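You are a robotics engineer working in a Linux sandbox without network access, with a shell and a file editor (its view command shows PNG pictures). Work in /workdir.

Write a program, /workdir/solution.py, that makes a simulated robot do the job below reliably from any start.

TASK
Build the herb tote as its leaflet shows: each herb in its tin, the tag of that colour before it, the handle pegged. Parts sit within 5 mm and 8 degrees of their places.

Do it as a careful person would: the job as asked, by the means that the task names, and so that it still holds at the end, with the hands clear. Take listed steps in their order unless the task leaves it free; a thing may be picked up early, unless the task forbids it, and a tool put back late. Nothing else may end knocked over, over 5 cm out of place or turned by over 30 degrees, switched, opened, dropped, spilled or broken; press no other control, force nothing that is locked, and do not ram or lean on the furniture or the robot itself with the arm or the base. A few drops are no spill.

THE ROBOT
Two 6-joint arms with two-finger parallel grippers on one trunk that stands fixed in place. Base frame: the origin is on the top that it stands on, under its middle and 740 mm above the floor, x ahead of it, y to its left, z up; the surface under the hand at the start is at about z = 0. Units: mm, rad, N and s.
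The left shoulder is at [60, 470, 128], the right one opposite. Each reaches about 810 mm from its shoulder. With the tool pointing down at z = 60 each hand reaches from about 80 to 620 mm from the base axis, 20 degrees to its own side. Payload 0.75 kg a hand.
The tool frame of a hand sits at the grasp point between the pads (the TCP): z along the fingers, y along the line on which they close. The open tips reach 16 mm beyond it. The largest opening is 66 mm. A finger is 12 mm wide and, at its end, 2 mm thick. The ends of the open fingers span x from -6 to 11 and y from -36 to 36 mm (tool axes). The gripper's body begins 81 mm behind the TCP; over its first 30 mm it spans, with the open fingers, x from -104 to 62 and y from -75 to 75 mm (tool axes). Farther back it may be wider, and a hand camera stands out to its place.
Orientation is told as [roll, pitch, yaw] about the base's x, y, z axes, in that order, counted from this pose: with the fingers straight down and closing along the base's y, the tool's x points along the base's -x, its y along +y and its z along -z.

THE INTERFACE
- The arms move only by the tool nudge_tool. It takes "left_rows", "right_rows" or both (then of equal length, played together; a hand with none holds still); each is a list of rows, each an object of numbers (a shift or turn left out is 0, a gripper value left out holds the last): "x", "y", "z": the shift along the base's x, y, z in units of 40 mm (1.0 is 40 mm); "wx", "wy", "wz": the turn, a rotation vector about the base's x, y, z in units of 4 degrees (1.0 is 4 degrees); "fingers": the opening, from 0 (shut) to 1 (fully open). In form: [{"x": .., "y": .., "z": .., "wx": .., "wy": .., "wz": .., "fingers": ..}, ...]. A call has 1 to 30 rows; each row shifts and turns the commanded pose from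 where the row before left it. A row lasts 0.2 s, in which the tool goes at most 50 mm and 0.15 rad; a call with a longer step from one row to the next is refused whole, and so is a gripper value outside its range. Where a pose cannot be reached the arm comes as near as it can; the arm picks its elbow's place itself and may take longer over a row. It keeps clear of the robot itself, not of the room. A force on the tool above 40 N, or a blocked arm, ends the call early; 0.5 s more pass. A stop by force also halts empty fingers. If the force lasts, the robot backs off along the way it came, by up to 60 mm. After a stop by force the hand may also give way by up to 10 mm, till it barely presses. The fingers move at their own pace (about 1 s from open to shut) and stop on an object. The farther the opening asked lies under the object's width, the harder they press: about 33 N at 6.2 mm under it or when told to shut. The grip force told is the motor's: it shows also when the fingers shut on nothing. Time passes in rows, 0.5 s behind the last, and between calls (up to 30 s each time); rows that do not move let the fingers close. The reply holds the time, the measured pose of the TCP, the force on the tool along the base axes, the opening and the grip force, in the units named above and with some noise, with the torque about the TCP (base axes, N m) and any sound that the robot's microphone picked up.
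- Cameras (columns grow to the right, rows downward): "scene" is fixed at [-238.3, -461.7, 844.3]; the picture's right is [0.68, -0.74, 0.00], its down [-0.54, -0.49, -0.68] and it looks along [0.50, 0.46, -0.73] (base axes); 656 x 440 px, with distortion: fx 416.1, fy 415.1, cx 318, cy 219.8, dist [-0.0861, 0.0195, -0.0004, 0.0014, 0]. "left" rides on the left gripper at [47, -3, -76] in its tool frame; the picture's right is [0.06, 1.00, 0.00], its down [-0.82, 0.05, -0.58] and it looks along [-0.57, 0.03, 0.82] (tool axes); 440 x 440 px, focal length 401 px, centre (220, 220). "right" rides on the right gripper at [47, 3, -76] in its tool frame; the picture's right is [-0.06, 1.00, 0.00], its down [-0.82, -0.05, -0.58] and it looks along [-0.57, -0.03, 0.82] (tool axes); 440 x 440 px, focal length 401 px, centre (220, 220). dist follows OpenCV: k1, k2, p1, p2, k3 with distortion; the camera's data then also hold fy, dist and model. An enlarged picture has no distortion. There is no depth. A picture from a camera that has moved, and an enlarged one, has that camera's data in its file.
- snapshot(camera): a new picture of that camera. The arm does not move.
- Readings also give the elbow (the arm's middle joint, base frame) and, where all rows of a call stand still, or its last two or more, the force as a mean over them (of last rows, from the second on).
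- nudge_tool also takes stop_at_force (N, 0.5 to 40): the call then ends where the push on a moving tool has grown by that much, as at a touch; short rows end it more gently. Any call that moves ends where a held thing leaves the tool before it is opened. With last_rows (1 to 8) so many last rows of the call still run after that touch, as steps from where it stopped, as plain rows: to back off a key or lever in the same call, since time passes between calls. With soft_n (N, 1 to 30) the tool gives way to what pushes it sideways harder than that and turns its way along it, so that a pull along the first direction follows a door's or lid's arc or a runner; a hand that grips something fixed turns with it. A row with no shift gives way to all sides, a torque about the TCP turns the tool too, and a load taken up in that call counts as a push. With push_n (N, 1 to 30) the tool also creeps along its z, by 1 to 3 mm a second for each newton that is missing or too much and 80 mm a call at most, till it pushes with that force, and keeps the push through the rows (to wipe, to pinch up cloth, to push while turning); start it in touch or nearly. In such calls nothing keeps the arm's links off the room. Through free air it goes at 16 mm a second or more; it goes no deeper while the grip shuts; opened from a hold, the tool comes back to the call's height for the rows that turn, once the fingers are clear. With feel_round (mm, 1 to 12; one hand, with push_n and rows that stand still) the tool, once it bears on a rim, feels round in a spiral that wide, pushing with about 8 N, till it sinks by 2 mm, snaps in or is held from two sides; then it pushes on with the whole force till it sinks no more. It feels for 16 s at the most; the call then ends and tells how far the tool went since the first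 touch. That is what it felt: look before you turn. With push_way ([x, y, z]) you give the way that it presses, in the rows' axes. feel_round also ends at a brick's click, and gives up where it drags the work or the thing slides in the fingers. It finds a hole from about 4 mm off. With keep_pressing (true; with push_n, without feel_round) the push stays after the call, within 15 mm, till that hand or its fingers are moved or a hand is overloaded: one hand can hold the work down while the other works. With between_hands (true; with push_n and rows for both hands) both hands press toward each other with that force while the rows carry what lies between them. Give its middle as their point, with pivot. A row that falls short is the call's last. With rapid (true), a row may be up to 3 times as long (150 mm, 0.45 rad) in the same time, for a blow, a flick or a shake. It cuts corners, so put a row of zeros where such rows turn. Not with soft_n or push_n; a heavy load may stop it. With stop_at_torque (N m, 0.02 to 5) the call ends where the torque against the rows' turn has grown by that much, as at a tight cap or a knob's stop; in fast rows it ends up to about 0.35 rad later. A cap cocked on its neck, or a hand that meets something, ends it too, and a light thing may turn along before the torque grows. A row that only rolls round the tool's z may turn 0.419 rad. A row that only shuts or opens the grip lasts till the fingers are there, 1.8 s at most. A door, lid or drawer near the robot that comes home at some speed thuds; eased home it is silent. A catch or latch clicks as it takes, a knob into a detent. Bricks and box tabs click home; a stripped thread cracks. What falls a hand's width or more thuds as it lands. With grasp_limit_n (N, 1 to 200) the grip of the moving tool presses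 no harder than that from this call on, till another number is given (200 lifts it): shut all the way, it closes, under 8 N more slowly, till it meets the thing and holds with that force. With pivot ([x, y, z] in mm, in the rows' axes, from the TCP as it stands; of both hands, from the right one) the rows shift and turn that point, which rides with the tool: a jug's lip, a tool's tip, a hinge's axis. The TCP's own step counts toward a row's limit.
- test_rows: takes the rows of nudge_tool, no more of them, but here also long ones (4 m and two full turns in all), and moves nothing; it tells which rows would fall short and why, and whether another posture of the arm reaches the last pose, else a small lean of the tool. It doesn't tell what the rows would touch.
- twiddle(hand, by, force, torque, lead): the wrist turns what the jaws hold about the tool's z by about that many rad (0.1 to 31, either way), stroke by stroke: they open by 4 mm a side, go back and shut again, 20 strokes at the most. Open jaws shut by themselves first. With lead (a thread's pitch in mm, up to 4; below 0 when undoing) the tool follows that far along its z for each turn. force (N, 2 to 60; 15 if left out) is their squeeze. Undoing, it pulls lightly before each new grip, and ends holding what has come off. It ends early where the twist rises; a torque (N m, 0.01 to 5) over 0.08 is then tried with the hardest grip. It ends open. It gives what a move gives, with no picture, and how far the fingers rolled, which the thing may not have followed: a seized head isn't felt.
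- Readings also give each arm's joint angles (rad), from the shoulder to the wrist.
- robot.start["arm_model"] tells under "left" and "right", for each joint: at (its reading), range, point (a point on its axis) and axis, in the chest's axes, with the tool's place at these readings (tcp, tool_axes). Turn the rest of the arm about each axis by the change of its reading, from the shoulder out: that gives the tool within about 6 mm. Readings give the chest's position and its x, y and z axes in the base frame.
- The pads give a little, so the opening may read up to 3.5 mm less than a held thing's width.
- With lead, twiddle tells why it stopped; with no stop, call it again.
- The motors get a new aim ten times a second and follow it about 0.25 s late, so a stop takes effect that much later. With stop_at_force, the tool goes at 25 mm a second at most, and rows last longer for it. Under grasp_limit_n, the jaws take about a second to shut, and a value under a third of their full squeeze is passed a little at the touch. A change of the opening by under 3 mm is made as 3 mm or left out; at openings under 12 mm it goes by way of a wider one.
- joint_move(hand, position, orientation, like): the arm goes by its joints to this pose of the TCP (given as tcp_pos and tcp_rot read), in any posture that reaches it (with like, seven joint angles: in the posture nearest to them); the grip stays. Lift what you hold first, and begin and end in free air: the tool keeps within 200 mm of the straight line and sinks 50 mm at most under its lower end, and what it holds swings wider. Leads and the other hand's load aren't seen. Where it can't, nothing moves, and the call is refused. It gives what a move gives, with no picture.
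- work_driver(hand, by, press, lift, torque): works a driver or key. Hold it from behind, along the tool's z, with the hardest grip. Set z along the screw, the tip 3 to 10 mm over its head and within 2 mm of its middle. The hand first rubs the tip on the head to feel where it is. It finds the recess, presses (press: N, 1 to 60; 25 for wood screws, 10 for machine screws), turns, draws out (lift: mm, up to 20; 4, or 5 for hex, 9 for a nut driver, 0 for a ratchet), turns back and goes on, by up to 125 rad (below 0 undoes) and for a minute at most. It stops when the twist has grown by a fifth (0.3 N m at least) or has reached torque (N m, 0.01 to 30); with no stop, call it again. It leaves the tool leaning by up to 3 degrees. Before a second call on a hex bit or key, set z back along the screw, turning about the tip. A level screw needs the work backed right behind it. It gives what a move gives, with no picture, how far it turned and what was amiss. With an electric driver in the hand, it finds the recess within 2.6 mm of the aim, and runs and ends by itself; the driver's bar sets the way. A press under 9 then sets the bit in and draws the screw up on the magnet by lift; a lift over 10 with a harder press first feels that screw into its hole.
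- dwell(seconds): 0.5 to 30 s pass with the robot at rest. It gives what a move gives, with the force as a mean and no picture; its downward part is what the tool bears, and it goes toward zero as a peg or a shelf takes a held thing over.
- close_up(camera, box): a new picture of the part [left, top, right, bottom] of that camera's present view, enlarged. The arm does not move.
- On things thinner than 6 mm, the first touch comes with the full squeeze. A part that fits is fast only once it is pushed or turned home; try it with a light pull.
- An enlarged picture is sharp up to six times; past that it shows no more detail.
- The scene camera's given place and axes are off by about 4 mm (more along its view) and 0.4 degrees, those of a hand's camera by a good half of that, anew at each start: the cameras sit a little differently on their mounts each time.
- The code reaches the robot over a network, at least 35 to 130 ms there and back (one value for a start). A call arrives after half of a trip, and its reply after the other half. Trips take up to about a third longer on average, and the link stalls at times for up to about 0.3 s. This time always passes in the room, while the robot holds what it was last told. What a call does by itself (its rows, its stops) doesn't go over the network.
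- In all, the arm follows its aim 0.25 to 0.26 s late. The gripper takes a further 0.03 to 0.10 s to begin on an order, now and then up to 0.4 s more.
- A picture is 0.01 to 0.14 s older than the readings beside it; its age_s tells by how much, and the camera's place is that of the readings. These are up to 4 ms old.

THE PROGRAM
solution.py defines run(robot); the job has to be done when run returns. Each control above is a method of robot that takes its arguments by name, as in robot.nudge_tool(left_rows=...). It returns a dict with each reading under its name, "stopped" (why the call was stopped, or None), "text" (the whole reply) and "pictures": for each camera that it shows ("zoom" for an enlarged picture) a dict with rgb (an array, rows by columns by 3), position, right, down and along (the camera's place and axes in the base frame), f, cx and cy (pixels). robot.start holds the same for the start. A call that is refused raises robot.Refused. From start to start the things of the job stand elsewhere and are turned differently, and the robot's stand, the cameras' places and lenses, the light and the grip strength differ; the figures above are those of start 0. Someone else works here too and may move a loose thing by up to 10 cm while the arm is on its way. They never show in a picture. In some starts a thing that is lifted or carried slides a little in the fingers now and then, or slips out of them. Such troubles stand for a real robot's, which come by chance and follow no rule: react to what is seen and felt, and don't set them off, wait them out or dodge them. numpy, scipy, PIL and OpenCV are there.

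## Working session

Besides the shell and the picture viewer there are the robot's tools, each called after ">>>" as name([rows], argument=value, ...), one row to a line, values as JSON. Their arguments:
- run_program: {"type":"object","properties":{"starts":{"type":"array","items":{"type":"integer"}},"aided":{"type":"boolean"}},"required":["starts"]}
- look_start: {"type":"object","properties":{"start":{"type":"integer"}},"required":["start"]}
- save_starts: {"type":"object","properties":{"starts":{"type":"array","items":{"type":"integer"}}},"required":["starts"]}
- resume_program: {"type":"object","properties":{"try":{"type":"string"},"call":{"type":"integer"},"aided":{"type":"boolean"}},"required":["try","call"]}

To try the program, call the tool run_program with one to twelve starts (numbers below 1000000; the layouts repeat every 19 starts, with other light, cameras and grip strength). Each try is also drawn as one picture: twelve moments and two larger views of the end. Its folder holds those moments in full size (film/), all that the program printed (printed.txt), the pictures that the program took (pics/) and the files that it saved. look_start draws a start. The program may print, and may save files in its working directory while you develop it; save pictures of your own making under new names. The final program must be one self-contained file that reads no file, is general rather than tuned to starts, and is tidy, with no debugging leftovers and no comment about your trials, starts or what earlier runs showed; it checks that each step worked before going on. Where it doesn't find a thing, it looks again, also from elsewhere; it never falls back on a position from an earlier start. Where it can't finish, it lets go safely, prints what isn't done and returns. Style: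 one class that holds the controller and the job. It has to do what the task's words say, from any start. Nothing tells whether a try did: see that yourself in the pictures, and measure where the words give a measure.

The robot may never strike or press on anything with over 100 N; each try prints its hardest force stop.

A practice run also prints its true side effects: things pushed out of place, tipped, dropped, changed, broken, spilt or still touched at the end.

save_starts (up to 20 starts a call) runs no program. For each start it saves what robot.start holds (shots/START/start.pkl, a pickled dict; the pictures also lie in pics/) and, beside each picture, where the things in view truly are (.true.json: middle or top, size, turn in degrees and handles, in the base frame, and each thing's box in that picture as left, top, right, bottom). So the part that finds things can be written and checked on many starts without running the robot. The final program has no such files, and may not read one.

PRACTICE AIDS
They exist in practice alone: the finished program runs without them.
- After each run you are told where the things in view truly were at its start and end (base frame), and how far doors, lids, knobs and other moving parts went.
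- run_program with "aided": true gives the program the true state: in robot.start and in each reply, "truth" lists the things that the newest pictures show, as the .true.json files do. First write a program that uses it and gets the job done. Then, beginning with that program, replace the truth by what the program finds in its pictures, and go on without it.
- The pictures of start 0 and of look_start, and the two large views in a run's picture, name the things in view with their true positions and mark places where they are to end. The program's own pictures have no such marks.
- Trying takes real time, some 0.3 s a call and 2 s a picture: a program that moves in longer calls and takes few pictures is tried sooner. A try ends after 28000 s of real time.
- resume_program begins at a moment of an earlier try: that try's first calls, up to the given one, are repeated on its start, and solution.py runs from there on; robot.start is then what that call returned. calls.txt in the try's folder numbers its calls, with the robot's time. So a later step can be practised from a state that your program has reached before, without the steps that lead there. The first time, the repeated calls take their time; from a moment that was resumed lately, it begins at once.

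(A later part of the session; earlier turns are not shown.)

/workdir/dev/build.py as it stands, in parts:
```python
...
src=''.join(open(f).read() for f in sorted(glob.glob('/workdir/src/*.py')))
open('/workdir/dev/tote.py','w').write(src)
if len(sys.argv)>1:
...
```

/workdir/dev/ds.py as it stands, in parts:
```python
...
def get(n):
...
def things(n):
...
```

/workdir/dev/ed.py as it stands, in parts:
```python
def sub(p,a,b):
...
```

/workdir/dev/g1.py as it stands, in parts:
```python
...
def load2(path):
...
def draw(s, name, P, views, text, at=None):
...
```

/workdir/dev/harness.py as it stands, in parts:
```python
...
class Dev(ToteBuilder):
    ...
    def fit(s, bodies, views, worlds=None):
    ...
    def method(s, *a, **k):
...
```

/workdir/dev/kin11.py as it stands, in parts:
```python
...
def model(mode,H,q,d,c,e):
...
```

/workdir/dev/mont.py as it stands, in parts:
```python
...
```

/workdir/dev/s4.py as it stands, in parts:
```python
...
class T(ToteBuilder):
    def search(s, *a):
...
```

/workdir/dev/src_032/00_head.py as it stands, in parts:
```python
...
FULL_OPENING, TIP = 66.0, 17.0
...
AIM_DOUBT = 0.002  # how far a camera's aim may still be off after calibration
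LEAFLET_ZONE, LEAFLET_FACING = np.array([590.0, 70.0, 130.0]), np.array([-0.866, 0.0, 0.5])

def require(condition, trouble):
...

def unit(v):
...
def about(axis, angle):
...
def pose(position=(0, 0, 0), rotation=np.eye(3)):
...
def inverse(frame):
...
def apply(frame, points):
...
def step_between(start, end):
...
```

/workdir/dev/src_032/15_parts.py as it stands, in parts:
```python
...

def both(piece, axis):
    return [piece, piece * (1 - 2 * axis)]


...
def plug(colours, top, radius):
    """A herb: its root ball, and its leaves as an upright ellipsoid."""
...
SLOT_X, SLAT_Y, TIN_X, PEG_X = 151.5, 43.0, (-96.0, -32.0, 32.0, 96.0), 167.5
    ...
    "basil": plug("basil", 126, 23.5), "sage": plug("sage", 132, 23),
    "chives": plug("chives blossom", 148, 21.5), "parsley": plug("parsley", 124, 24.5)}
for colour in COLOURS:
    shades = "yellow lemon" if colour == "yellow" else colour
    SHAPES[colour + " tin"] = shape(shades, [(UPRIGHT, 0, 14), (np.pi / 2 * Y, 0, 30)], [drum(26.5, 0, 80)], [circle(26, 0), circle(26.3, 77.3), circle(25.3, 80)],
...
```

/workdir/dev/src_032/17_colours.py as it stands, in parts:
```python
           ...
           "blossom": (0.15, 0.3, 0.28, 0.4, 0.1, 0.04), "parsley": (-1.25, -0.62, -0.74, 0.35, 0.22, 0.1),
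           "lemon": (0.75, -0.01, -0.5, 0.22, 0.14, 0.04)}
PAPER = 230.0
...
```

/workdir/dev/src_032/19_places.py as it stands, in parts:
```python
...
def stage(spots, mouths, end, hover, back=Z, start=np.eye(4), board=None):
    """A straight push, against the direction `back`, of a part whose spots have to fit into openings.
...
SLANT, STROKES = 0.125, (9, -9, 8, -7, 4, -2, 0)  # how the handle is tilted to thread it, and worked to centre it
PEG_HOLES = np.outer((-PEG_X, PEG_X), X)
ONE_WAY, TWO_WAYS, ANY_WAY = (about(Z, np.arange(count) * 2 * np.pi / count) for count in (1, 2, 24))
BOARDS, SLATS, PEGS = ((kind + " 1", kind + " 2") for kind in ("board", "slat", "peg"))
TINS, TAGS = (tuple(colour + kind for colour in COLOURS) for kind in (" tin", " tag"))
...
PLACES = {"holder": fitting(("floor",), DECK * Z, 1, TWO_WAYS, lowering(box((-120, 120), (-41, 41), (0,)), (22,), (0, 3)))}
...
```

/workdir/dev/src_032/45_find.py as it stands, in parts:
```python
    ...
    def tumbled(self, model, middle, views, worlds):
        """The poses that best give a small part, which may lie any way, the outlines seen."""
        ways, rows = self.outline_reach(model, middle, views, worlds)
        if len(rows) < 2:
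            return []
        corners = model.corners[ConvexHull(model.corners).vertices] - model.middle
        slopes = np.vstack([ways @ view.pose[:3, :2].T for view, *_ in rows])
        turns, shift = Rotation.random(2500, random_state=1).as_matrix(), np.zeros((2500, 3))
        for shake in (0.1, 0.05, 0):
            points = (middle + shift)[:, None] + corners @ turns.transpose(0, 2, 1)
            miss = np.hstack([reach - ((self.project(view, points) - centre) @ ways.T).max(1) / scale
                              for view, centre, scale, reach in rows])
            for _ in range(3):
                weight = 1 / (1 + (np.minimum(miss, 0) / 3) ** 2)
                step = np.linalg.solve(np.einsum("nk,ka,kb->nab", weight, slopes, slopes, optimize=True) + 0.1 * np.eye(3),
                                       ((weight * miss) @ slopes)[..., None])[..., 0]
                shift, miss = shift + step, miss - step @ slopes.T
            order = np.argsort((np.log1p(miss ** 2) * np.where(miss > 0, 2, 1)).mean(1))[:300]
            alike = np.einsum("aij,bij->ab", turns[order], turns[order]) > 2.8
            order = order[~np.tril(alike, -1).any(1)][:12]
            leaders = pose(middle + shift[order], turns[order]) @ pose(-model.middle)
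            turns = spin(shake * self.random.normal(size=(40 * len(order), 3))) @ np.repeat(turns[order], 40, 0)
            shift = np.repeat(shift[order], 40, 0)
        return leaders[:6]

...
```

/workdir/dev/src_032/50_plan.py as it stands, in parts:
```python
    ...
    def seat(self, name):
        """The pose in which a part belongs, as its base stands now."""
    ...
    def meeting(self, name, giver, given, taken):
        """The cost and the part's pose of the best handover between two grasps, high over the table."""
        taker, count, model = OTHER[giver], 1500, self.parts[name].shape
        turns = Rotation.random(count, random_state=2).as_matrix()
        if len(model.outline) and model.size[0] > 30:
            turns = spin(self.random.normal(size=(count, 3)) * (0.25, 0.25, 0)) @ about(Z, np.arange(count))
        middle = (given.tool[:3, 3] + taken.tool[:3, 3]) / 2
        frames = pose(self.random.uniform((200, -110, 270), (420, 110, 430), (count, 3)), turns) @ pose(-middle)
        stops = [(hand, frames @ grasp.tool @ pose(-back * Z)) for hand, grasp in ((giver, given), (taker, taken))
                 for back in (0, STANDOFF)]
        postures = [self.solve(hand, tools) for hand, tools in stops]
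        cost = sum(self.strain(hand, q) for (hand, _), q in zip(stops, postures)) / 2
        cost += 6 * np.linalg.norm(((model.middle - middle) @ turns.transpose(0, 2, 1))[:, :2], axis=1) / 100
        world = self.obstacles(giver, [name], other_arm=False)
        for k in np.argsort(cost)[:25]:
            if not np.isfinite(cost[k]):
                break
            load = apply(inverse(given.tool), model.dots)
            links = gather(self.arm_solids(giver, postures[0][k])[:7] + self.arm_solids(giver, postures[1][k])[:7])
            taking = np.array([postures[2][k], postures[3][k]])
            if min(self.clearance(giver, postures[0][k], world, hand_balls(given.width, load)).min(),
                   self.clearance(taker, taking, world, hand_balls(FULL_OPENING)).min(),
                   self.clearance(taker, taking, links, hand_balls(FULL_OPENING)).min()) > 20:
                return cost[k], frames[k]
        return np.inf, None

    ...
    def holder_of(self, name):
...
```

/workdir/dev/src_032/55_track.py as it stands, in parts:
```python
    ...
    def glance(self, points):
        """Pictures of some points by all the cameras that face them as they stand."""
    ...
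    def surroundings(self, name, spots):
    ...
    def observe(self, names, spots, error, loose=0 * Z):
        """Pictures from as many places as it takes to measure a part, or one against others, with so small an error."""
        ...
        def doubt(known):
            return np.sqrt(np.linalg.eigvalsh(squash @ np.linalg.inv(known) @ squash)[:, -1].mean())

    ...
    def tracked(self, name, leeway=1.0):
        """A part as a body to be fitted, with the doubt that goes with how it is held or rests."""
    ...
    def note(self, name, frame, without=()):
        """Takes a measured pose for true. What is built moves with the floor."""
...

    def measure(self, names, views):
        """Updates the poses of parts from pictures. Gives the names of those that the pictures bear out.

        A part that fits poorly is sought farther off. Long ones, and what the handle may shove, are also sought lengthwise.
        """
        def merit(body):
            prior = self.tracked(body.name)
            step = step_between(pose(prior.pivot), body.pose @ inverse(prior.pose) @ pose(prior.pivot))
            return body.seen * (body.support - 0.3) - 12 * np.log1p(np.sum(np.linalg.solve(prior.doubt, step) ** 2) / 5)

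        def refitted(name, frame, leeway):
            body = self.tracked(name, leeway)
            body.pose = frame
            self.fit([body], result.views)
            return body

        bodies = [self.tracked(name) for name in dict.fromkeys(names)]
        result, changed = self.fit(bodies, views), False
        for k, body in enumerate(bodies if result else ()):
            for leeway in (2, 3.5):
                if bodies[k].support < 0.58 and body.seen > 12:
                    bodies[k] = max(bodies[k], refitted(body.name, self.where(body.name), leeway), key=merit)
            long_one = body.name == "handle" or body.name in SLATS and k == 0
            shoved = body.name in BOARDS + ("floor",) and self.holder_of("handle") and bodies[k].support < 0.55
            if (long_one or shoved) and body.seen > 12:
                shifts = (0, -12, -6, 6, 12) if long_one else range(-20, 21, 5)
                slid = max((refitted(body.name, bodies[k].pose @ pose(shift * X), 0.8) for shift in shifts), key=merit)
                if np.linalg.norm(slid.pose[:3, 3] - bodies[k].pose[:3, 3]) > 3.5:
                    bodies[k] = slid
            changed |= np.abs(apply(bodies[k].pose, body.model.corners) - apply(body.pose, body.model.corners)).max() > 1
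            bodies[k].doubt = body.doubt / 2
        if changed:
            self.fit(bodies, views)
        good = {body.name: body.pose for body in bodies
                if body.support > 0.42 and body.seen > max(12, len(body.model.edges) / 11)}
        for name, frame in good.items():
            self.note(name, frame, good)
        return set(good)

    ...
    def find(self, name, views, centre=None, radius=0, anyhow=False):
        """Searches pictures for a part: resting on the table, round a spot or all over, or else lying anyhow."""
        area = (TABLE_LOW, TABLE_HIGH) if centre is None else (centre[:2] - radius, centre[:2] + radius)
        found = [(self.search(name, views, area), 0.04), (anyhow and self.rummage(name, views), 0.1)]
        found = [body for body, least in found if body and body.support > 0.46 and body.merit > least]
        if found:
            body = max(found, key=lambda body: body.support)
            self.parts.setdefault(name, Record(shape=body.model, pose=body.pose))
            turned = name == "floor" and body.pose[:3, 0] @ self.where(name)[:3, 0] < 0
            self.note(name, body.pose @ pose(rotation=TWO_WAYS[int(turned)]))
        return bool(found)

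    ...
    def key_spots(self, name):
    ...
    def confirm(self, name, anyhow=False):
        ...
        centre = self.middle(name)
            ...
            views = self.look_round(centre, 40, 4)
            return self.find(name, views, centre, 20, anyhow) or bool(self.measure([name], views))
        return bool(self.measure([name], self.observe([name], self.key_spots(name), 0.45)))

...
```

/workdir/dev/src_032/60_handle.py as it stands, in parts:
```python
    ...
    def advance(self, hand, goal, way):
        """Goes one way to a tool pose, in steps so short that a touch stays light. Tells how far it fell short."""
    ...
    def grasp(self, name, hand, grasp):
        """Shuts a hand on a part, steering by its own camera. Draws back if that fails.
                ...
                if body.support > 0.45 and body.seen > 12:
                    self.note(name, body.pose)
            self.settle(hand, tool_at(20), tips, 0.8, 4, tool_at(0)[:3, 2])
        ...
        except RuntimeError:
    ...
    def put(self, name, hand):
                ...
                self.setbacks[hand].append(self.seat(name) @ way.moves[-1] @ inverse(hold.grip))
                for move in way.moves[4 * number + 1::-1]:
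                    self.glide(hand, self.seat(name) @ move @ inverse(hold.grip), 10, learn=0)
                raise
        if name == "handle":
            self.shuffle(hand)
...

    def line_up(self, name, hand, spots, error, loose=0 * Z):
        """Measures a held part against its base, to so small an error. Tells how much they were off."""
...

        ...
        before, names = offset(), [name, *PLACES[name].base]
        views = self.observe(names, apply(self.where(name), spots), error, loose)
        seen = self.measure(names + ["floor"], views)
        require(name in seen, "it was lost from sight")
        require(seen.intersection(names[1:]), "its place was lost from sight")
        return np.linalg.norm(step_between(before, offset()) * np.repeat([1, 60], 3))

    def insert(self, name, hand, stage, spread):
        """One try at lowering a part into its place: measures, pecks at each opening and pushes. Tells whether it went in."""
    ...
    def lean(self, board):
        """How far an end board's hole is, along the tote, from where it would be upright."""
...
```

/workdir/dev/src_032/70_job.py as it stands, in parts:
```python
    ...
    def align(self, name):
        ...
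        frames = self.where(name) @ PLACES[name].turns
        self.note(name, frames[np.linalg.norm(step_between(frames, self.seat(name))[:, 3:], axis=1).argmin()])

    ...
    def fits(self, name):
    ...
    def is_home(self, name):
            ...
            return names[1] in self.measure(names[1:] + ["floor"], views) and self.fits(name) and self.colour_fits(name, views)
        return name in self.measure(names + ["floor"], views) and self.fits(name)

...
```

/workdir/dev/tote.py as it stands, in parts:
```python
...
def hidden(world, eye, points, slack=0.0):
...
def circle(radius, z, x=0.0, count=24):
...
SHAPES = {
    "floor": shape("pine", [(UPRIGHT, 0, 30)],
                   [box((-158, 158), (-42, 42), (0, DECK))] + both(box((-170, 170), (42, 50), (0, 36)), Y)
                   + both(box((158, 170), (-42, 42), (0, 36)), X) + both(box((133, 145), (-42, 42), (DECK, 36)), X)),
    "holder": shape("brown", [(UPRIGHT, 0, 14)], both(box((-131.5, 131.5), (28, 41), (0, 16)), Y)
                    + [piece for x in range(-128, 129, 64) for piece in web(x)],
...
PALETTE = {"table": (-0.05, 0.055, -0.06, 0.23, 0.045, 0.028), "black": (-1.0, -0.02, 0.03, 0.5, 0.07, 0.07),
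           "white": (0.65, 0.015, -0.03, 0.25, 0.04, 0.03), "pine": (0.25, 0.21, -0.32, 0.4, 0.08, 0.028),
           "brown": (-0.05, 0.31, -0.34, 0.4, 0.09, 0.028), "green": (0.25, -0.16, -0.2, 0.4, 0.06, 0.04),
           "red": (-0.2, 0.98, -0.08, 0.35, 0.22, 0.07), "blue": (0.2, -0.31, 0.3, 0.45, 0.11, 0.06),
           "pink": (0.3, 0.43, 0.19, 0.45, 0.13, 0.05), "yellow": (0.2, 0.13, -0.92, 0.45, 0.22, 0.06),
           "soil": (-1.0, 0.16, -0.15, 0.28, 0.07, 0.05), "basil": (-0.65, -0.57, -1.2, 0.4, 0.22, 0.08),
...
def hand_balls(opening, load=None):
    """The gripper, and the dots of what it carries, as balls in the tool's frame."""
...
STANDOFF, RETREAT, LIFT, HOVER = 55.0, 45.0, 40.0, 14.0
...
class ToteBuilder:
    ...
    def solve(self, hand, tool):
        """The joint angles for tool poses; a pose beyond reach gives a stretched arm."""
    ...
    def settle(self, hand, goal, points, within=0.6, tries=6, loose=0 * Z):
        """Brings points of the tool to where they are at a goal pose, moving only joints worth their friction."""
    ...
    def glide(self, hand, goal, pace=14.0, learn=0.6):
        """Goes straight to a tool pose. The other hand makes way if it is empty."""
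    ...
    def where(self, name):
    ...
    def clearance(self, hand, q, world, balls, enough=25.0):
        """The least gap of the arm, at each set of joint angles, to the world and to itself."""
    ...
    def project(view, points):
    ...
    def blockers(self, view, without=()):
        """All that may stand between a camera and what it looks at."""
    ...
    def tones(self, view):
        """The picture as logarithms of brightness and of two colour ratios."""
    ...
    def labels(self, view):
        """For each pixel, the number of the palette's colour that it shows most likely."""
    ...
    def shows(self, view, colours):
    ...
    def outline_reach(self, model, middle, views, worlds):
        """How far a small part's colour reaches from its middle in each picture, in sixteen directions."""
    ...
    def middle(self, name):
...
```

```bash
cd /workdir; cat dev/ed.py; cat > /tmp/e1.py <<'E'
import sys; sys.path.insert(0,'/workdir/dev')
from ed import *
# --- tracking
sub('src/55_track.py','''            return np.sqrt(np.linalg.eigvalsh(squash @ np.linalg.inv(known) @ squash)[:, -1].mean())''',
'''            return np.sqrt(np.linalg.eigvalsh(squash @ np.linalg.inv(known) @ squash).mean(0) @ (0.15, 0.15, 0.9))''')
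method('src/55_track.py','note','''    def note(self, frames):
        """Takes the measured poses of parts for true. What is built moves with its base."""
        moves = {name: frame @ inverse(self.where(name)) for name, frame in frames.items()}
        for name, place in PLACES.items():
            base = place.base[0] if len(place.base) == 1 else "floor"
            if name in self.built and name not in moves and base in moves:
                moves[name] = moves[base]
                self.parts[name].pose = moves[base] @ self.parts[name].pose
        for name, frame in frames.items():
            self.parts[name].pose, hand = frame, self.holder_of(name)
            if hand:
                self.held[hand].grip = inverse(self.tool(hand)) @ frame

    def rivals(self, body, foremost):
        """Other poses that a fitted part is apt to be in: slid lengthwise, in its seat, or caught above that."""
        name, frames = body.name, []
        if name == "handle" or name in SLATS and foremost:
            frames += list(body.pose @ pose(np.outer((0, -12, -6, 6, 12), X)))
        if name in BOARDS + ("floor",) and self.holder_of("handle") and body.support < 0.55:
            frames += list(body.pose @ pose(np.outer(range(-20, 21, 5), X)))
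        if name in SLATS + TAGS and name in self.built and body.support < 0.6:
            for left, right in itertools.product(LEDGES if name in SLATS else (0,), repeat=2):
                frames.append(self.seat(name) @ pose((left + right) / 2 * Z, about(Y, (left - right) / (2 * SLOT_X))))
        return frames
''')
method('src/55_track.py','measure','''    def measure(self, names, views):
        """Updates the poses of parts from pictures. Tells, for those that they bear out, how well they do.

        A part that fits poorly is sought farther off.
        """
        def merit(body):
            prior = self.tracked(body.name)
            step = step_between(pose(prior.pivot), body.pose @ inverse(prior.pose) @ pose(prior.pivot))
            return body.seen * (body.support - 0.3) - 12 * np.log1p(np.sum(np.linalg.solve(prior.doubt, step) ** 2) / 5)

        def refitted(name, frame, leeway):
            body = self.tracked(name, leeway)
            body.pose = frame
            self.fit([body], result.views)
            return body

        bodies = [self.tracked(name) for name in dict.fromkeys(names)]
        result, changed = self.fit(bodies, views), False
        for k, body in enumerate(bodies if result else ()):
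            if body.seen > 12:
                for leeway in (2, 3.5):
                    if bodies[k].support < 0.58:
                        bodies[k] = max(bodies[k], refitted(body.name, self.where(body.name), leeway), key=merit)
                rivals = [refitted(body.name, frame, 0.8) for frame in self.rivals(bodies[k], k == 0)]
                rival = max([bodies[k]] + rivals, key=merit)
                if apart(body.model, rival.pose, bodies[k].pose) > 3.5:
                    bodies[k] = rival
            changed |= apart(body.model, bodies[k].pose, body.pose) > 1
            bodies[k].doubt = body.doubt / 2
        if changed:
            self.fit(bodies, views)
        good = [body for body in bodies if body.support > 0.42 and body.seen > max(12, len(body.model.edges) / 11)]
        self.note({body.name: body.pose for body in good})
        return {body.name: body.support for body in good}
''')
sub('src/55_track.py','self.note(name, body.pose @ pose(rotation=TWO_WAYS[int(turned)]))','self.note({name: body.pose @ pose(rotation=TWO_WAYS[int(turned)])})')
sub('src/55_track.py','''            return self.find(name, views, centre, 20, anyhow) or bool(self.measure([name], views))
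        return bool(self.measure([name], self.observe([name], self.key_spots(name), 0.45)))''',
'''            if self.find(name, views, centre, 20, anyhow):
                return True
        else:
            views = self.observe([name], self.key_spots(name), 0.45)
        return self.measure([name], views).get(name, 0) > (SURE if name in SLATS + TAGS else 0)''')
sub('src/60_handle.py','self.note(name, body.pose)','self.note({name: body.pose})')
sub('src/70_job.py','self.note(name, frames[np.linalg.norm(step_between(frames, self.seat(name))[:, 3:], axis=1).argmin()])',
 'self.parts[name].pose = frames[np.linalg.norm(step_between(frames, self.seat(name))[:, 3:], axis=1).argmin()]')
sub('src/70_job.py','''        return name in self.measure(names + ["floor"], views) and self.fits(name)''',
'''        return self.measure(names + ["floor"], views).get(name, 0) > SURE and self.fits(name)''')
sub('src/15_parts.py','''def both(piece, axis):''','''def apart(model, one, other):
    """How far, at most, a part's corners move from one pose to another."""
    return np.abs(apply(one, model.corners) - apply(other, model.corners)).max()


def both(piece, axis):''')
sub('src/19_places.py','PEG_HOLES =','LEDGES = (0, 12, 20.5)  # the heights above its seat at which an end of a slat can come to rest\nPEG_HOLES =')
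sub('src/00_head.py','LEAFLET_ZONE,','SURE = 0.52  # the support by the edges in pictures that leaves no doubt of a pose\nLEAFLET_ZONE,')
# --- line up, back out
sub('src/60_handle.py','''        views = self.observe(names, apply(self.where(name), spots), error, loose)
        seen = self.measure(names + ["floor"], views)
        require(name in seen, "it was lost from sight")
        require(seen.intersection(names[1:]), "its place was lost from sight")
''','''        for share in (1, 0.3):
            seen = self.measure(names + ["floor"], self.observe(names, apply(self.where(name), spots), share * error, loose))
            if name in seen and seen.keys() & names[1:]:
                break
        require(name in seen, "it was lost from sight")
        require(seen.keys() & names[1:], "its place was lost from sight")
''')
sub('src/60_handle.py','''                for move in way.moves[4 * number + 1::-1]:
                    self.glide(hand, self.seat(name) @ move @ inverse(hold.grip), 10, learn=0)
                raise
''','''                if name == "handle" and hand not in self.held:
                    self.glide(hand, self.tool(hand) @ pose(-RETREAT * Z), 10, learn=0)
                    raise
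                for begun in way.stages[number::-1] if name == "handle" else ():
                    self.unthread(hand, begun)
                for move in way.moves[1::-1]:
                    self.glide(hand, self.seat(name) @ move @ inverse(hold.grip), 10, learn=0)
                raise
''')
method('src/60_handle.py','thread','''    def slide(self, hand, stage, distance, within, aside=0 * Z):
        """Takes the held handle to a distance along a stage. Gives the tool's pose there."""
        start, grip = self.seat("handle") @ stage.start, self.held[hand].grip
        tool = pose(aside) @ start @ pose(distance * stage.back) @ inverse(grip)
        self.glide(hand, tool, 7, learn=0)
        self.settle(hand, tool, apply(grip, stage.spots), within, 3, start[:3, :3] @ stage.back)
        return tool

    def unthread(self, hand, stage):
        """Draws the handle back to where it waits before a stage, in measured steps, lest it drag the tote along."""
        reached = (inverse(self.seat("handle") @ stage.start) @ self.where("handle"))[:3, 3] @ stage.back
        for distance in np.linspace(reached, stage.hover, int(abs(stage.hover - reached) / 20) + 2):
            self.slide(hand, stage, distance, 1.0)
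            self.measure(["handle", *BOARDS, "floor"], self.glance(self.surroundings("handle", self.key_spots("handle"))))

    def thread(self, name, hand, stage, spread):
        """One try at getting an end of the handle through a board. Tells whether it went in.

        The board leans away from a touch, so the end creeps on in small circles till it can lean no farther.
        """
        mouth, back = stage.mouths[0], (self.seat(name) @ stage.start)[:3, :3] @ stage.back

        def depth():
            """How far the end has passed the board's face, as that leans now."""
            ahead = (apply(self.where(name), stage.spots[0]) - apply(self.seat(name) @ stage.start, stage.spots[0])) @ back
            return mouth + self.lean(stage.board) * (self.seat(name)[:3, 0] @ back) - ahead

        reached = (inverse(self.seat(name) @ stage.start) @ self.where(name))[:3, 3] @ stage.back
        if reached < mouth - 15:
            self.unthread(hand, stage)
        for _ in range(4):
            self.slide(hand, stage, stage.hover, 1.0)
            if self.line_up(name, hand, stage.spots, 0.4) < 3:
                break
        for step, distance in enumerate(np.arange(stage.hover + depth() + 2.5, mouth - 10, -2.5)):
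            aside = min(0.5 * step, 1.5) * spread * about(back, 2.4 * step) @ unit(np.cross(back, Z))
            self.slide(hand, stage, distance, 0.6, aside)
        for distance in (mouth - 12, *np.linspace(mouth - 22, stage.end, int((mouth - stage.end) / 25) + 1)):
            self.advance(hand, self.slide(hand, stage, distance, 1.2), -back)
            self.line_up(name, hand, stage.spots[:1], 1.0)
            if depth() < (mouth - distance) / 2 - 3.5:
                return False
        return True
''')
sub('src/60_handle.py','''        reached = (inverse(self.seat(name) @ stage.start) @ self.where(name))[:3, 3] @ stage.back
        if reached < mouth - 15:
            self.unthread(hand, stage)
''','')
# --- handover
sub('src/50_plan.py','for back in (0, STANDOFF)]\n        postures','for back in (0, STANDOFF + grasp.depth)]\n        postures')
sub('src/50_plan.py','''            if min(self.clearance(giver, postures[0][k], world, hand_balls(given.width, load)).min(),
''','''            if min(self.clearance(giver, postures[0][k], world, hand_balls(given.width, load)).min(),
                   self.clearance(giver, postures[1][k], world, hand_balls(FULL_OPENING)).min(),
''')
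# --- colours
sub('src/17_colours.py','"lemon": (0.75, -0.01, -0.5, 0.22, 0.14, 0.04)}','"lemon": (0.8, -0.02, -0.42, 0.22, 0.17, 0.04), "rose": (0.75, 0.17, 0.145, 0.3, 0.07, 0.04),\n           "sky": (0.75, -0.17, 0.17, 0.25, 0.07, 0.05)}')
sub('src/15_parts.py','shades = "yellow lemon" if colour == "yellow" else colour','shades = colour + {"blue": " sky", "pink": " rose", "yellow": " lemon"}.get(colour, "")')
sub('src/15_parts.py','plug("chives blossom"','plug("chives blossom rose"')
E
python3 /tmp/e1.py; grep -n "self.note(" src/*.py dev/harness.py; python3 dev/build.py; cat src/47_fallen.py; cat dev/s4.py | head -50
```

```text
def sub(p,a,b):
    p='/workdir/'+p; t=open(p).read(); assert t.count(a)==1,(p,t.count(a),a); open(p,'w').write(t.replace(a,b))
def method(p,name,new):
    """replace a whole method (or top-level def) by new text"""
    import re
    p='/workdir/'+p; t=open(p).read(); m=re.search(r'^( *)def '+name+r'\(',t,re.M); assert m,(p,name)
    ind=m.group(1); e=re.search(r'\n\n+'+ind+r'(def |@|# ---)|\n\n+\S',t[m.start():]); end=m.start()+e.start()+1 if e else len(t)
    open(p,'w').write(t[:m.start()]+new.lstrip('\n')+t[end:])
src/55_track.py:158:        self.note({body.name: body.pose for body in good})
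src/55_track.py:204:            self.note({name: body.pose @ pose(rotation=TWO_WAYS[int(turned)])})
src/60_handle.py:40:                    self.note({name: body.pose})

    # ---------------------------------------------------------------- finding a part that has fallen

    def presence(self, name, views):
        """For a grid above the table: how strongly pictures tell for a part's being at each spot, or against it.

        Its colour counts for little in front of a known thing of like colour.
        """
        colours = SHAPES[kind_of(name)].colours
        family = set(WOODS if set(WOODS).intersection(colours) else colours)
        unlike = [other for other, part in self.parts.items() if other == name or not family.intersection(part.shape.colours)]
        like = gather(self.part_solids(unlike) + [("room", np.eye(4), solid) for solid in self.room[len(OUTSKIRTS):]])
        size = tuple(((TABLE_HIGH - TABLE_LOW) / VOXEL).astype(int) + 1)
        sums = np.zeros((2, int(300 / VOXEL)) + size[::-1], np.float32)
        for view in views:
            spots, eye = self.spots_seen(view, 3, 0), view.pose[:3, 3]
            known, alike = (burial(world, eye, spots.reshape(-1, 3), -1.5).reshape(spots.shape[:2])
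                            for world in (self.blockers(view, [name]), like))
            alike = (alike > 0) | ((spots[..., :2] < TABLE_LOW) | (spots[..., :2] > TABLE_HIGH)).any(-1)
            ground, alike = (cv2.resize(np.float32(picture), view.size, interpolation=cv2.INTER_NEAREST)
                             for picture in (known * eye[2], alike))
            signs = np.where(self.shows(view, colours), 1 - 0.6 * alike, -1)
            for level in range(min(sums.shape[1], int(eye[2] / VOXEL) - 8)):
                corner = np.r_[TABLE_LOW, VOXEL * (level + 0.5)]
                clear = np.float32(ground < corner[2])
                sums[:, level] += [self.from_above(view, picture, corner, VOXEL, size) for picture in (signs * clear, clear)]
        return (sums[0] / (sums[1] + 2)).transpose(2, 1, 0)

    @staticmethod
    def filling(model, frames, presence):
        """How well a part fills out its presence at some poses."""
        def mean_at(points):
            spots = (apply(frames, points) - np.r_[TABLE_LOW, VOXEL / 2]) / VOXEL
            return map_coordinates(presence, np.moveaxis(spots, -1, 0), order=1, mode="nearest")

        halo = model.core + 14 * unit(np.random.default_rng(0).normal(size=model.core.shape))
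        sunk = np.maximum(-apply(frames, model.corners)[..., 2].min(-1) - 1, 0)
        return (mean_at(model.core).mean(-1) - 0.3 * np.maximum(mean_at(halo[depth_in(model.solids, halo) < -5]), 0).mean(-1)
                - 0.03 * sunk - 4e-4 * apply(frames, model.middle[None])[..., 0, 2])

    def hunches(self, model, presence):
        """A few unlike poses, each lying any way, at which a part fills out its presence."""
        spots = np.argwhere(presence > max(0.1, 0.4 * presence.max()))
        if len(spots) < 3:
            return []
        odds = presence[tuple(spots.T)].astype(float) ** 3
        ends = np.r_[TABLE_LOW, VOXEL / 2] + VOXEL * self.random.choice(spots, (4000, 12), p=odds / odds.sum())
        apart = np.linalg.norm(ends - ends[:, :1], axis=-1)
        first, second = ends[:, 0], ends[np.arange(4000), np.where(apart < model.size.max(), apart, 0).argmax(1)]
        along = unit(second - first + self.random.normal(size=(4000, 3)))
        across = unit(np.cross(along, self.random.normal(size=(4000, 3))))
        axes = np.roll(np.stack([along, across, np.cross(along, across)], -1), model.size.argmax(), -1)
        frames, steps = pose((first + second) / 2, axes), self.likely_steps(model)
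        for shake in (2, 1.5, 1, 0.7, 0.4, 0):
            frames = frames[np.argsort(-self.filling(model, frames @ pose(-model.middle), presence))[:1500]]
            marks = frames[:, :3, 2:3] if len(model.outline) else frames[:, :3, :3] * model.size / model.size.max()
            marks = np.c_[frames[:, :3, 3] / 15, (marks @ marks.transpose(0, 2, 1)).reshape(-1, 9) * 3]
            leaders = []
            while len(leaders) < 12 and len(frames):
                unlike = np.linalg.norm(marks - marks[0], axis=1) > 1
                leaders, frames, marks = leaders + [frames[0]], frames[unlike], marks[unlike]
            shaken = moved(np.eye(4), shake * steps * self.random.normal(size=(150, 6)) * np.linspace(0, 1, 150)[:, None])
            frames = (np.array(leaders)[:, None] @ shaken).reshape(-1, 4, 4)
        return np.array(leaders[:5]) @ pose(-model.middle)

    @staticmethod
    def likely_steps(model):
        """By how much a hunch may be off, along and about a part's own axes."""
        levers = np.sqrt(model.size @ model.size - model.size ** 2) / 2
        return np.r_[2.5 + 6 * (model.size > 200), np.minimum(5 / levers, 0.3)]

    def rummage(self, name, views):
        """The best fit of a part that may lie any way and on anything, or None."""
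        model, presence, bodies = SHAPES[kind_of(name)], self.presence(name, views), []
        worlds = [self.blockers(view, [name]) for view in views]
        for number, frame in enumerate(self.hunches(model, presence)):
            middle = apply(frame, model.middle)
            if name in TAGS:
                tries = [self.body(name, each, 1.5, 0.08) for each in self.tumbled(model, middle, views, worlds)[:6 * (number < 1)]]
            else:
                tries = [self.body(name, each, 0, 0) for each in self.likenesses(name, frame)[:8 if number < 3 else 2]]
                for body in tries:
                    body.doubt = np.kron(np.eye(2), body.pose[:3, :3]) * self.likely_steps(model)
            if name in TINS + HERBS:
                tries.append(self.body(name, pose(middle - model.middle), 8, 0.04))
            for body in tries:
                self.fit([body], views, [worlds])
                body.cover = max(self.filling(model, body.pose, presence), 0) + 0.25
                bodies.append(self.rated(body, views, worlds))
        return max(bodies, key=lambda body: body.merit, default=None)

    @staticmethod
    def likenesses(name, frame):
        """A pose, and those in which the part looks much the same from afar."""
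        middle = SHAPES[kind_of(name)].middle
        eighths = {"slat": (0, 4, 1, 2, 3, 5, 6, 7), "handle": (0, 2, 1, 3), "holder": (4 * (frame[2, 2] < 0),)}
        return frame @ pose(middle, about(X, np.pi / 4 * np.array(eighths.get(kind_of(name), (0, 4))))) @ pose(-middle)
"""Offline regression of the survey search on all dumped surveys. s4.py k/n seed [names]"""
from g1 import *
import ds, time
k, n = map(int, sys.argv[1].split('/')); seed = int(sys.argv[2]); only = sys.argv[3:]
files = sorted(glob.glob('/workdir/runs/*/dumps/find[12]??_peg_2.pkl'))
if os.environ.get('OLD'): files = ds.FULL
class T(ToteBuilder):
    def search(s, *a):
        s.last = super().search(*a); return s.last
for f in files[k::n]:
    if isinstance(f, int):
        s, table, leaf, scene = ds.cal(f); views = table + scene; st = f; s.fallen = {}; s.room = list(UNSEEN); s.find('floor', views)
    else:
        s, _, views, _ = load2(f); st = int(f.split('start')[1].split('/')[0])
    s.__class__ = T; s.random = np.random.default_rng(seed); TT = ds.things(st); out = []; t0 = time.time()
    for name in SEARCH_ORDER: s.parts.pop(name, None)
    for name in SEARCH_ORDER[:int(only[0]) if only else None]:
        carried = {"stand": "board", "rack": "slat"}.get(name); spots = [s.middle(o) for o in s.parts if kind_of(o) == carried]
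        ok = s.find(name, views, np.mean(spots, 0) if spots else None, 50); tr = [t for t in TT if t['kind'] == kind_of(name)]
        if not ok: out.append(f'MISS {name}'); continue
        if name == 'stand':
            e = np.linalg.norm((s.middle(name) - np.mean(spots, 0))[:2]); 
            if abs(e - 38) > 6: out.append(f'stand e{e:.0f}')
        if tr:
            t = min(tr, key=lambda t: np.linalg.norm(s.middle(name) - t['centre'])); e = np.linalg.norm(s.middle(name) - t['centre'])
            tilt = np.degrees(np.arccos(np.clip(s.where(name)[2, 2], -1, 1)))
            if e > 9 and (len(tr) > 1 or name[-1] not in '12') or abs(tilt - t['tilt']) > 25 and name not in TAGS: out.append(f'WRONG {name} e{e:.0f} t{tilt:.0f}/{t["tilt"]}')
        if s.last.support < 0.53: out.append(f'{name} s{s.last.support:.2f}')
    print(st, f'{time.time() - t0:.0f}s', ', '.join(out), flush=True)
```

```bash
cd /workdir; python3 - <<'E'
import sys; sys.path.insert(0,'/workdir/dev')
from ed import *
sub('src/70_job.py','self.parts[name].pose = frames[np.linalg.norm(step_between(frames, self.seat(name))[:, 3:], axis=1).argmin()]','self.note({name: frames[np.linalg.norm(step_between(frames, self.seat(name))[:, 3:], axis=1).argmin()]})')
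E
sed -i 's/apart(body.model/corner_shift(body.model/' src/55_track.py; sed -i 's/^def apart(/def corner_shift(/' src/15_parts.py; python3 dev/build.py; cd dev; cat g1.py | head -30; ls /workdir/runs/*/dumps/find[12]??_peg_2.pkl | wc -l; ls ../runs/032_start66/dumps/
```

```text
"""Offline: the search for fallen parts on dumped views. g1.py k/n [kind]"""
from fd import *
from ds import NAMES
import time
def load2(path):
    state, name, views, centre = U(open(path, 'rb')).load()
    s = object.__new__(ToteBuilder); vars(s).update(state)
    for n, p in s.parts.items(): p.shape = SHAPES[kind_of(n)]
    for v in views: v.rgb = cv2.imdecode(v.rgb, 1)
    if s.room[0].corners[:, 1].min() > -1000: s.room = s.room[2:4] + s.room[:2] + s.room[4:]
    return s, name, views, centre
def true_of(s, name):
    c = {}
    for t in s.seen_true:
        if NAMES.get(t['name'], t['name'].replace(' herb', '').replace(' plug', '')) == kind_of(name): c[tuple(np.round(np.array(t['centre']) / 5))] = t
    c = [t for t in c.values() if not any(kind_of(n) == kind_of(name) and np.linalg.norm(s.middle(n) - t['centre']) < 6 for n in s.parts)]
    return c
def draw(s, name, P, views, text, at=None):
    m = SHAPES[kind_of(name)]; mid = apply(P, m.middle) if at is None else np.array(at); ims = []
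    order = sorted(views, key=lambda v: np.linalg.norm((s.project(v, mid) - v.centre) / v.size) + 0.3 * (v.camera == 'scene'))[:2]
    for v in order:
        c = s.project(v, mid); r = 0.6 * m.size.max() * v.focal / apply(inverse(v.pose), mid)[2] + 8; k = 100 / r
        im = cv2.warpAffine(v.rgb[..., ::-1], np.array([[k, 0, 100 - k * c[0]], [0, k, 100 - k * c[1]]]), (200, 200), flags=cv2.INTER_CUBIC); im = (255 * (im / 255) ** 0.75).astype(np.uint8)
        if P is not None:
            pts = s.edges_seen(m, P, v, gather([('t', pose(-999 * Z), TRUNK[0])]))[0]
            for p in (s.project(v, pts) - c) * k + 100: cv2.circle(im, (int(p[0]), int(p[1])), 0, (255, 255, 0), -1)
        ims.append(im)
    im = np.hstack(ims); cv2.putText(im, text, (3, 12), 0, 0.4, (0, 255, 255), 1); return im
if __name__ == '__main__':
    k, n = map(int, sys.argv[1].split('/')); os.makedirs('/workdir/view/g', exist_ok=True)
24
find130_peg_2.pkl
find1367_pink_tag.pkl
find1441_pink_tag.pkl
find1731_pink_tag.pkl
find1806_pink_tag.pkl
find1997_pink_tag.pkl
find2067_pink_tag.pkl
find206_pink_tag.pkl
```

```bash
cd /workdir/dev; export OMP_NUM_THREADS=1; cat > c3.py <<'E'
from g1 import *
for f in ('find206_pink_tag','find1367_pink_tag'):
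    s,name,views,c=load2(f'/workdir/runs/032_start66/dumps/{f}.pkl')
    for seed in (0,1):
        s.random=np.random.default_rng(seed); b=s.search(name,views); print(f,b and (apply(b.pose,b.model.middle),round(b.support,2),round(b.merit,2)))
E
python3 c3.py; (timeout 550 python3 s4.py 0/2 0 > /tmp/s4a.txt 2>&1 & timeout 550 python3 s4.py 1/2 0 > /tmp/s4b.txt 2>&1; wait); cat /tmp/s4a.txt /tmp/s4b.txt
```

```text
find206_pink_tag (array([169.17, 563.53,   9.78]), np.float64(0.76), np.float64(0.33))
find206_pink_tag (array([169.15, 563.58,   9.65]), np.float64(0.76), np.float64(0.33))
find1367_pink_tag (array([168.88, 563.64,   9.49]), np.float64(0.78), np.float64(0.32))
find1367_pink_tag (array([168.84, 563.66,   9.44]), np.float64(0.78), np.float64(0.32))
20 23s 
24 26s 
27 21s WRONG pink tag e13 t129/132
29 22s 
32 23s 
34 17s 
57 17s 
59 24s 
61 17s MISS holder
66 20s 
70 22s MISS white tag
74 20s 
21 29s 
26 18s 
28 27s 
31 24s 
33 19s 
36 17s 
58 18s 
60 23s MISS white tag
63 17s MISS yellow tag
68 19s 
73 17s 
75 16s 
```

```bash
cd /workdir; grep -H "find .* False" runs/032_start*/log.txt | awk '$2<400' | sed 's/runs.032_//; s/.log.txt//' | awk '{print $1,$2,$5,$6,$7}' | head -30
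```

```text
start61: 131 holder False 
start63:1911 203 False  
start63:1983 223 False  
start63:2007 231 False  
start63:2079 247 False  
start66: 130 pink tag False
start66: 206 pink tag False
start66:1367 150 tag False 
start66:1441 157 tag False 
start66:1731 178 tag False 
start66:1806 184 tag False 
start66:1997 198 tag False 
start66:2067 205 tag False 
```

```bash
cd /workdir/dev; export OMP_NUM_THREADS=1; cat > c4.py <<'E'
from g1 import *
import ds
NEW=dict(PALETTE)
OLD=dict(PALETTE); OLD['lemon']=(0.75, -0.01, -0.5, 0.22, 0.14, 0.04); OLD['rose']=OLD['sky']=(9,1,1,.1,.1,.1)
ims=[]
for st,name in ((70,'white tag'),(60,'white tag'),(63,'yellow tag')):
    f=glob.glob(f'/workdir/runs/032_start{st}/dumps/find1??_peg_2.pkl')[0]
    for lab,P in (('old',OLD),('new',NEW)):
        PALETTE.update(P); s,_,views,c=load2(f); mid=s.middle(name); pose0=s.where(name); del s.parts[name]; out=[]
        for seed in (0,1,2):
            s.random=np.random.default_rng(seed); b=s.search(name,views); out.append(b and (apply(b.pose,b.model.middle).round(),round(float(b.support),2),round(float(b.merit),2),round(float(b.cover),2)))
        print(st,name,lab,mid,out)
    ims.append(draw(s,name,None,views,f'{st}',mid))
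    for v in views:
        px=s.project(v,apply(pose0,SHAPES[name].core)).round().astype(int); ok=((px>0)&(px<v.size)).all()
        if ok and not hidden(s.blockers(v,[name]),v.pose[:3,3],mid[None])[0]:
            l=s.labels(v)[px[:,1],px[:,0]]; u,n=np.unique(l,return_counts=True); print('    ',v.camera,{([*PALETTE,None][a]):int(b) for a,b in zip(u,n) if b>12}, np.median(s.tones(v)[px[:,1],px[:,0]],0).round(2).tolist())
cv2.imwrite('/workdir/view/a.png',np.hstack(ims))
E
python3 c4.py
```

```text
70 white tag old [464.66 525.75   4.53] [None, None, None]
70 white tag new [464.66 525.75   4.53] [None, None, None]
     left {'white': 146} [5.539999961853027, -0.029999999329447746, 0.029999999329447746]
     left {'white': 128} [5.539999961853027, -0.029999999329447746, 0.029999999329447746]
     left {'white': 141} [5.550000190734863, -0.029999999329447746, 0.029999999329447746]
     left {'black': 16, 'white': 120} [5.539999961853027, -0.029999999329447746, 0.019999999552965164]
     scene {'table': 42, 'black': 22, 'white': 64, 'soil': 15} [4.860000133514404, -0.009999999776482582, -0.029999999329447746]
     scene {'table': 35, 'black': 18, 'white': 60, 'soil': 18} [4.829999923706055, -0.009999999776482582, -0.05000000074505806]
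60 white tag old [463.42 505.83   7.13] [None, None, None]
60 white tag new [463.42 505.83   7.13] [None, None, None]
     left {'white': 150} [5.650000095367432, 0.0, -0.009999999776482582]
     left {'white': 139} [5.53000020980835, 0.009999999776482582, -0.009999999776482582]
     left {'white': 149} [5.659999847412109, 0.0, -0.009999999776482582]
     left {'white': 130, 'soil': 13} [5.570000171661377, 0.009999999776482582, -0.009999999776482582]
63 yellow tag old [367.81 282.29  34.01] [(array([368., 282.,  34.]), 0.77, 0.14, 0.3), (array([368., 283.,  34.]), 0.77, 0.14, 0.3), (array([368., 283.,  34.]), 0.77, 0.14, 0.3)]
63 yellow tag new [367.81 282.29  34.01] [(array([368., 282.,  34.]), 0.77, 0.14, 0.3), (array([368., 283.,  34.]), 0.77, 0.14, 0.3), (array([368., 283.,  34.]), 0.77, 0.14, 0.3)]
     left {'yellow': 147} [5.039999961853027, 0.15000000596046448, -0.8999999761581421]
     left {'yellow': 149} [5.170000076293945, 0.12999999523162842, -0.8399999737739563]
     left {'yellow': 135, None: 15} [4.5, 0.18000000715255737, -0.9200000166893005]
     left {'yellow': 149} [5.03000020980835, 0.12999999523162842, -0.7900000214576721]
     right {'yellow': 148} [5.099999904632568, 0.14000000059604645, -0.7900000214576721]
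     scene {'yellow': 149} [5.150000095367432, 0.14000000059604645, -0.9300000071525574]
     scene {'yellow': 148} [5.010000228881836, 0.15000000596046448, -0.9300000071525574]
     scene {'yellow': 149} [5.0, 0.15000000596046448, -0.9200000166893005]
```

```bash
cd /workdir/dev; export OMP_NUM_THREADS=1; cat > c5.py <<'E'
from g1 import *
import ds
class T(ToteBuilder):
    def rated(s,b,v,w):
        b=super().rated(b,v,w); print('     rated',apply(b.pose,b.model.middle),f's{b.support:.2f} n{b.seen} c{b.cover:.2f} m{b.merit:.2f} low{apply(b.pose,b.model.corners)[:,2].min():.1f}'); return b
    def sightings(s,*a):
        r=super().sightings(*a); print('  sight',[(round(float(c),2),f[:2,3].round().tolist()) for c,f in r]); return r
    def tumbled(s,*a):
        r=super().tumbled(*a); print('   tumbled',a[1],len(r), len(s.outline_reach(*a)[1])); return r
for st,name in ((70,'white tag'),(60,'white tag')):
    f=glob.glob(f'/workdir/runs/032_start{st}/dumps/find1??_peg_2.pkl')[0]
    s,_,views,c=load2(f); s.__class__=T; print(st,s.middle(name)); del s.parts[name]; s.search(name,views)
E
python3 c5.py 2>&1 | head -50; grep -h "find white tag" ../runs/032_start70/log.txt | head -2
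```

```text
70 [464.66 525.75   4.53]
  sight [(0.63, [460.0, 527.0]), (0.4, [678.0, 540.0]), (0.37, [692.0, 573.0]), (0.37, [22.0, 40.0]), (0.35, [619.0, 556.0]), (0.3, [-36.0, -143.0]), (0.27, [-36.0, -102.0]), (0.24, [563.0, 565.0]), (0.21, [692.0, 602.0]), (0.21, [678.0, 633.0]), (0.2, [595.0, 593.0]), (0.2, [479.0, 549.0])]
   tumbled [462.5  525.     9.16] 6 6
     rated [467.21 528.95   0.85] s0.39 n607 c0.63 m-0.12 low-14.4
     rated [461.2  535.21   9.44] s0.29 n872 c0.63 m-0.15 low-12.2
     rated [465.65 534.73   8.33] s0.29 n895 c0.63 m-0.06 low-7.8
     rated [465.78 527.86  -1.25] s0.45 n656 c0.63 m-0.07 low-11.1
     rated [468.8  529.44  -2.33] s0.39 n671 c0.63 m-0.27 low-18.8
     rated [466.56 529.65   1.01] s0.34 n617 c0.63 m-0.14 low-13.1
   tumbled [680.   537.5    9.16] 6 4
     rated [674.47 539.54  28.12] s0.17 n342 c0.40 m-0.05 low11.7
     rated [674.39 538.87  27.96] s0.19 n357 c0.40 m-0.04 low14.4
     rated [674.96 540.05  25.18] s0.14 n387 c0.40 m-0.06 low11.1
     rated [666.28 536.51  38.36] s0.15 n548 c0.40 m-0.06 low14.6
     rated [675.42 540.3   24.58] s0.14 n397 c0.40 m-0.06 low10.6
     rated [672.45 542.51  26.26] s0.13 n378 c0.40 m-0.06 low10.1
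   tumbled [695.   572.5    9.16] 6 5
     rated [687.66 566.59  15.76] s0.12 n567 c0.37 m-0.06 low-3.6
     rated [693.15 571.67   5.37] s0.14 n351 c0.37 m-0.15 low-9.6
     rated [692.66 572.21   4.58] s0.14 n345 c0.37 m-0.12 low-8.5
     rated [688.12 565.92  15.89] s0.15 n622 c0.37 m-0.05 low-4.0
     rated [693.12 572.01   3.98] s0.15 n356 c0.37 m-0.17 low-10.8
     rated [693.06 572.32   4.28] s0.15 n357 c0.37 m-0.09 low-7.0
   tumbled [25.   42.5   9.16] 6 4
     rated [15.21 37.02  1.05] s0.31 n234 c0.37 m-0.56 low-15.4
     rated [14.41 39.21  1.22] s0.32 n291 c0.37 m-0.54 low-19.5
     rated [14.66 36.08  0.23] s0.29 n251 c0.37 m-0.42 low-12.4
     rated [14.83 36.23  0.31] s0.32 n242 c0.37 m-0.48 low-12.8
     rated [15.09 35.19 -1.47] s0.34 n198 c0.37 m-0.54 low-15.1
     rated [14.57 38.32 -0.46] s0.31 n262 c0.37 m-0.66 low-24.4
   tumbled [622.5  555.     9.16] 6 2
     rated [591.97 562.04  91.89] s0.09 n365 c0.35 m-0.07 low71.1
     rated [586.98 561.8  102.89] s0.09 n338 c0.35 m-0.07 low80.9
     rated [595.73 562.29  82.15] s0.08 n452 c0.35 m-0.07 low64.4
     rated [593.59 561.98  87.39] s0.08 n368 c0.35 m-0.07 low69.2
     rated [586.93 562.29 103.91] s0.11 n229 c0.35 m-0.05 low89.7
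     rated [584.84 562.09 112.95] s0.16 n221 c0.35 m-0.04 low99.4
   tumbled [ -32.5  -142.5     9.16] 6 5
     rated [ -35.39 -136.91    2.33] s0.16 n563 c0.30 m-0.33 low-19.3
     rated [ -35.49 -137.09    1.75] s0.17 n415 c0.30 m-0.10 low-8.5
     rated [ -35.68 -137.14    1.62] s0.17 n438 c0.30 m-0.09 low-7.8
     rated [ -35.05 -136.79    3.87] s0.16 n556 c0.30 m-0.30 low-18.1
     rated [ -37.74 -138.07   14.24] s0.11 n644 c0.30 m-0.05 low-0.4
     rated [ -41.5 -138.6   15.7] s0.11 n634 c0.30 m-0.05 low0.9
   tumbled [ -32.5  -102.5     9.16] 6 5
     rated [ -42.58 -105.78   16.26] s0.14 n689 c0.27 m-0.04 low-3.8
     rated [ -41.06 -107.34   14.58] s0.14 n677 c0.27 m-0.08 low-7.1
     rated [ -42.07 -105.92   13.66] s0.13 n683 c0.27 m-0.17 low-11.1
     rated [ -34.29 -105.78    6.11] s0.19 n529 c0.27 m-0.12 low-9.4
     rated [ -37.88 -105.19    4.96] s0.21 n450 c0.27 m-0.02 low-3.5
 130   41  find white tag True [464.7 525.8   4.5] up [-0.  -0.9  0.5]
1439  133   find white tag True [462.6 523.8  11.8] up [-0.  -0.7  0.7]
```

View /workdir/view/a.png

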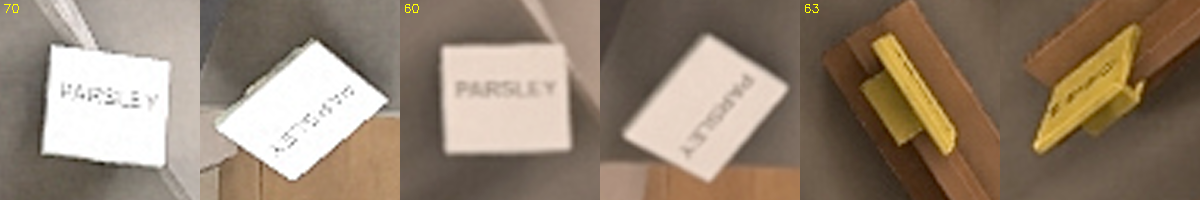

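```bash
cd /workdir/dev; export OMP_NUM_THREADS=1; cat > t4.py <<'E'
"""Tag search regression on survey dumps. t4.py k/n"""
from g1 import *
import ds
k, n = map(int, sys.argv[1].split('/'))
for f in sorted(glob.glob('/workdir/runs/*/dumps/find[12]??_peg_2.pkl'))[k::n]:
    s, _, views, _ = load2(f); st = int(f.split('start')[1].split('/')[0]); TT = ds.things(st); out = []
    for name in TAGS:
        keep = s.parts.pop(name, None); tr = [t for t in TT if t['kind'] == name]
        for seed in (0, 1):
            s.random = np.random.default_rng(seed); b = s.search(name, views)
            ok = b and b.support > 0.46 and b.merit > 0.04
            if not ok: out.append(f'MISS {name}'); continue
            e = np.linalg.norm(apply(b.pose, b.model.middle) - tr[0]['centre']) if tr else 0
            tilt = np.degrees(np.arccos(np.clip(b.pose[2, 2], -1, 1)))
            if e > 8 or b.support < 0.55 or tr and abs(tilt - tr[0]['tilt']) > 25: out.append(f'{name} e{e:.0f} s{b.support:.2f} t{tilt:.0f}/{tr[0]["tilt"] if tr else 0:.0f}')
        if keep: s.parts[name] = keep
    if out: print(st, ', '.join(out), flush=True)
E
r(){ (python3 t4.py 0/2 > /tmp/a.txt 2>&1 & python3 t4.py 1/2 > /tmp/b.txt 2>&1; wait); cat /tmp/a.txt /tmp/b.txt; }; time r; python3 - <<'E'
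from ed import *
sub('src/45_find.py','''            order = np.argsort((np.log1p(miss ** 2) * np.where(miss > 0, 2, 1)).mean(1))[:300]
''','''            sunk = np.maximum(-3 - middle[2] - shift[:, 2] - (turns[:, 2] @ corners.T).min(1), 0)
            order = np.argsort((np.log1p(miss ** 2) * np.where(miss > 0, 2, 1)).mean(1) + 0.08 * sunk)[:300]
''')
E
cd ..; python3 dev/build.py; cd dev; echo NEW; r
```

```text
27 pink tag e10 s0.65 t123/132, pink tag e9 s0.66 t124/132
57 blue tag e5 s0.59 t160/29
70 MISS white tag, MISS white tag
60 MISS white tag, MISS white tag
NEW
27 pink tag e9 s0.72 t126/132, pink tag e9 s0.72 t126/132
57 blue tag e5 s0.59 t160/29
70 MISS white tag, MISS white tag
26 white tag e0 s0.53 t125/0
60 MISS white tag, MISS white tag
real	2m32.608s
user	5m0.333s
sys	0m0.745s
```

```bash
cd /workdir/dev; export OMP_NUM_THREADS=1; cat > c6.py <<'E'
from g1 import *
rows=[]
for st,name in ((70,'white tag'),(60,'white tag')):
    f=glob.glob(f'/workdir/runs/032_start{st}/dumps/find1??_peg_2.pkl')[0]
    s,_,views,c=load2(f); mid=s.middle(name); del s.parts[name]; worlds=[s.blockers(v,[name]) for v in views]
    ways,R=s.outline_reach(SHAPES[name],mid,views,worlds); a=[];b=[]
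    for v,c,scale,reach in R:
        k=200/(110*scale); M=np.array([[k,0,100-k*c[0]],[0,k,100-k*c[1]]])
        im=cv2.warpAffine(v.rgb[...,::-1],M,(200,200)); cv2.putText(im,f'{v.camera} {scale:.1f}',(3,12),0,0.4,(0,255,255),1); a.append(im)
        m=cv2.warpAffine(s.shows(v,['white'])*255,M,(200,200),flags=0); m=np.dstack([m]*3)
        for w,r in zip(ways,reach): cv2.circle(m,tuple((100+w*r*200/110).astype(int)),2,(0,0,255),-1)
        b.append(m)
    for x in (a,b): rows.append(np.hstack(x+[0*x[0]]*(7-len(x))))
cv2.imwrite('/workdir/view/a.png',np.vstack(rows))
E
python3 c6.py
```

```text
(no output)
```

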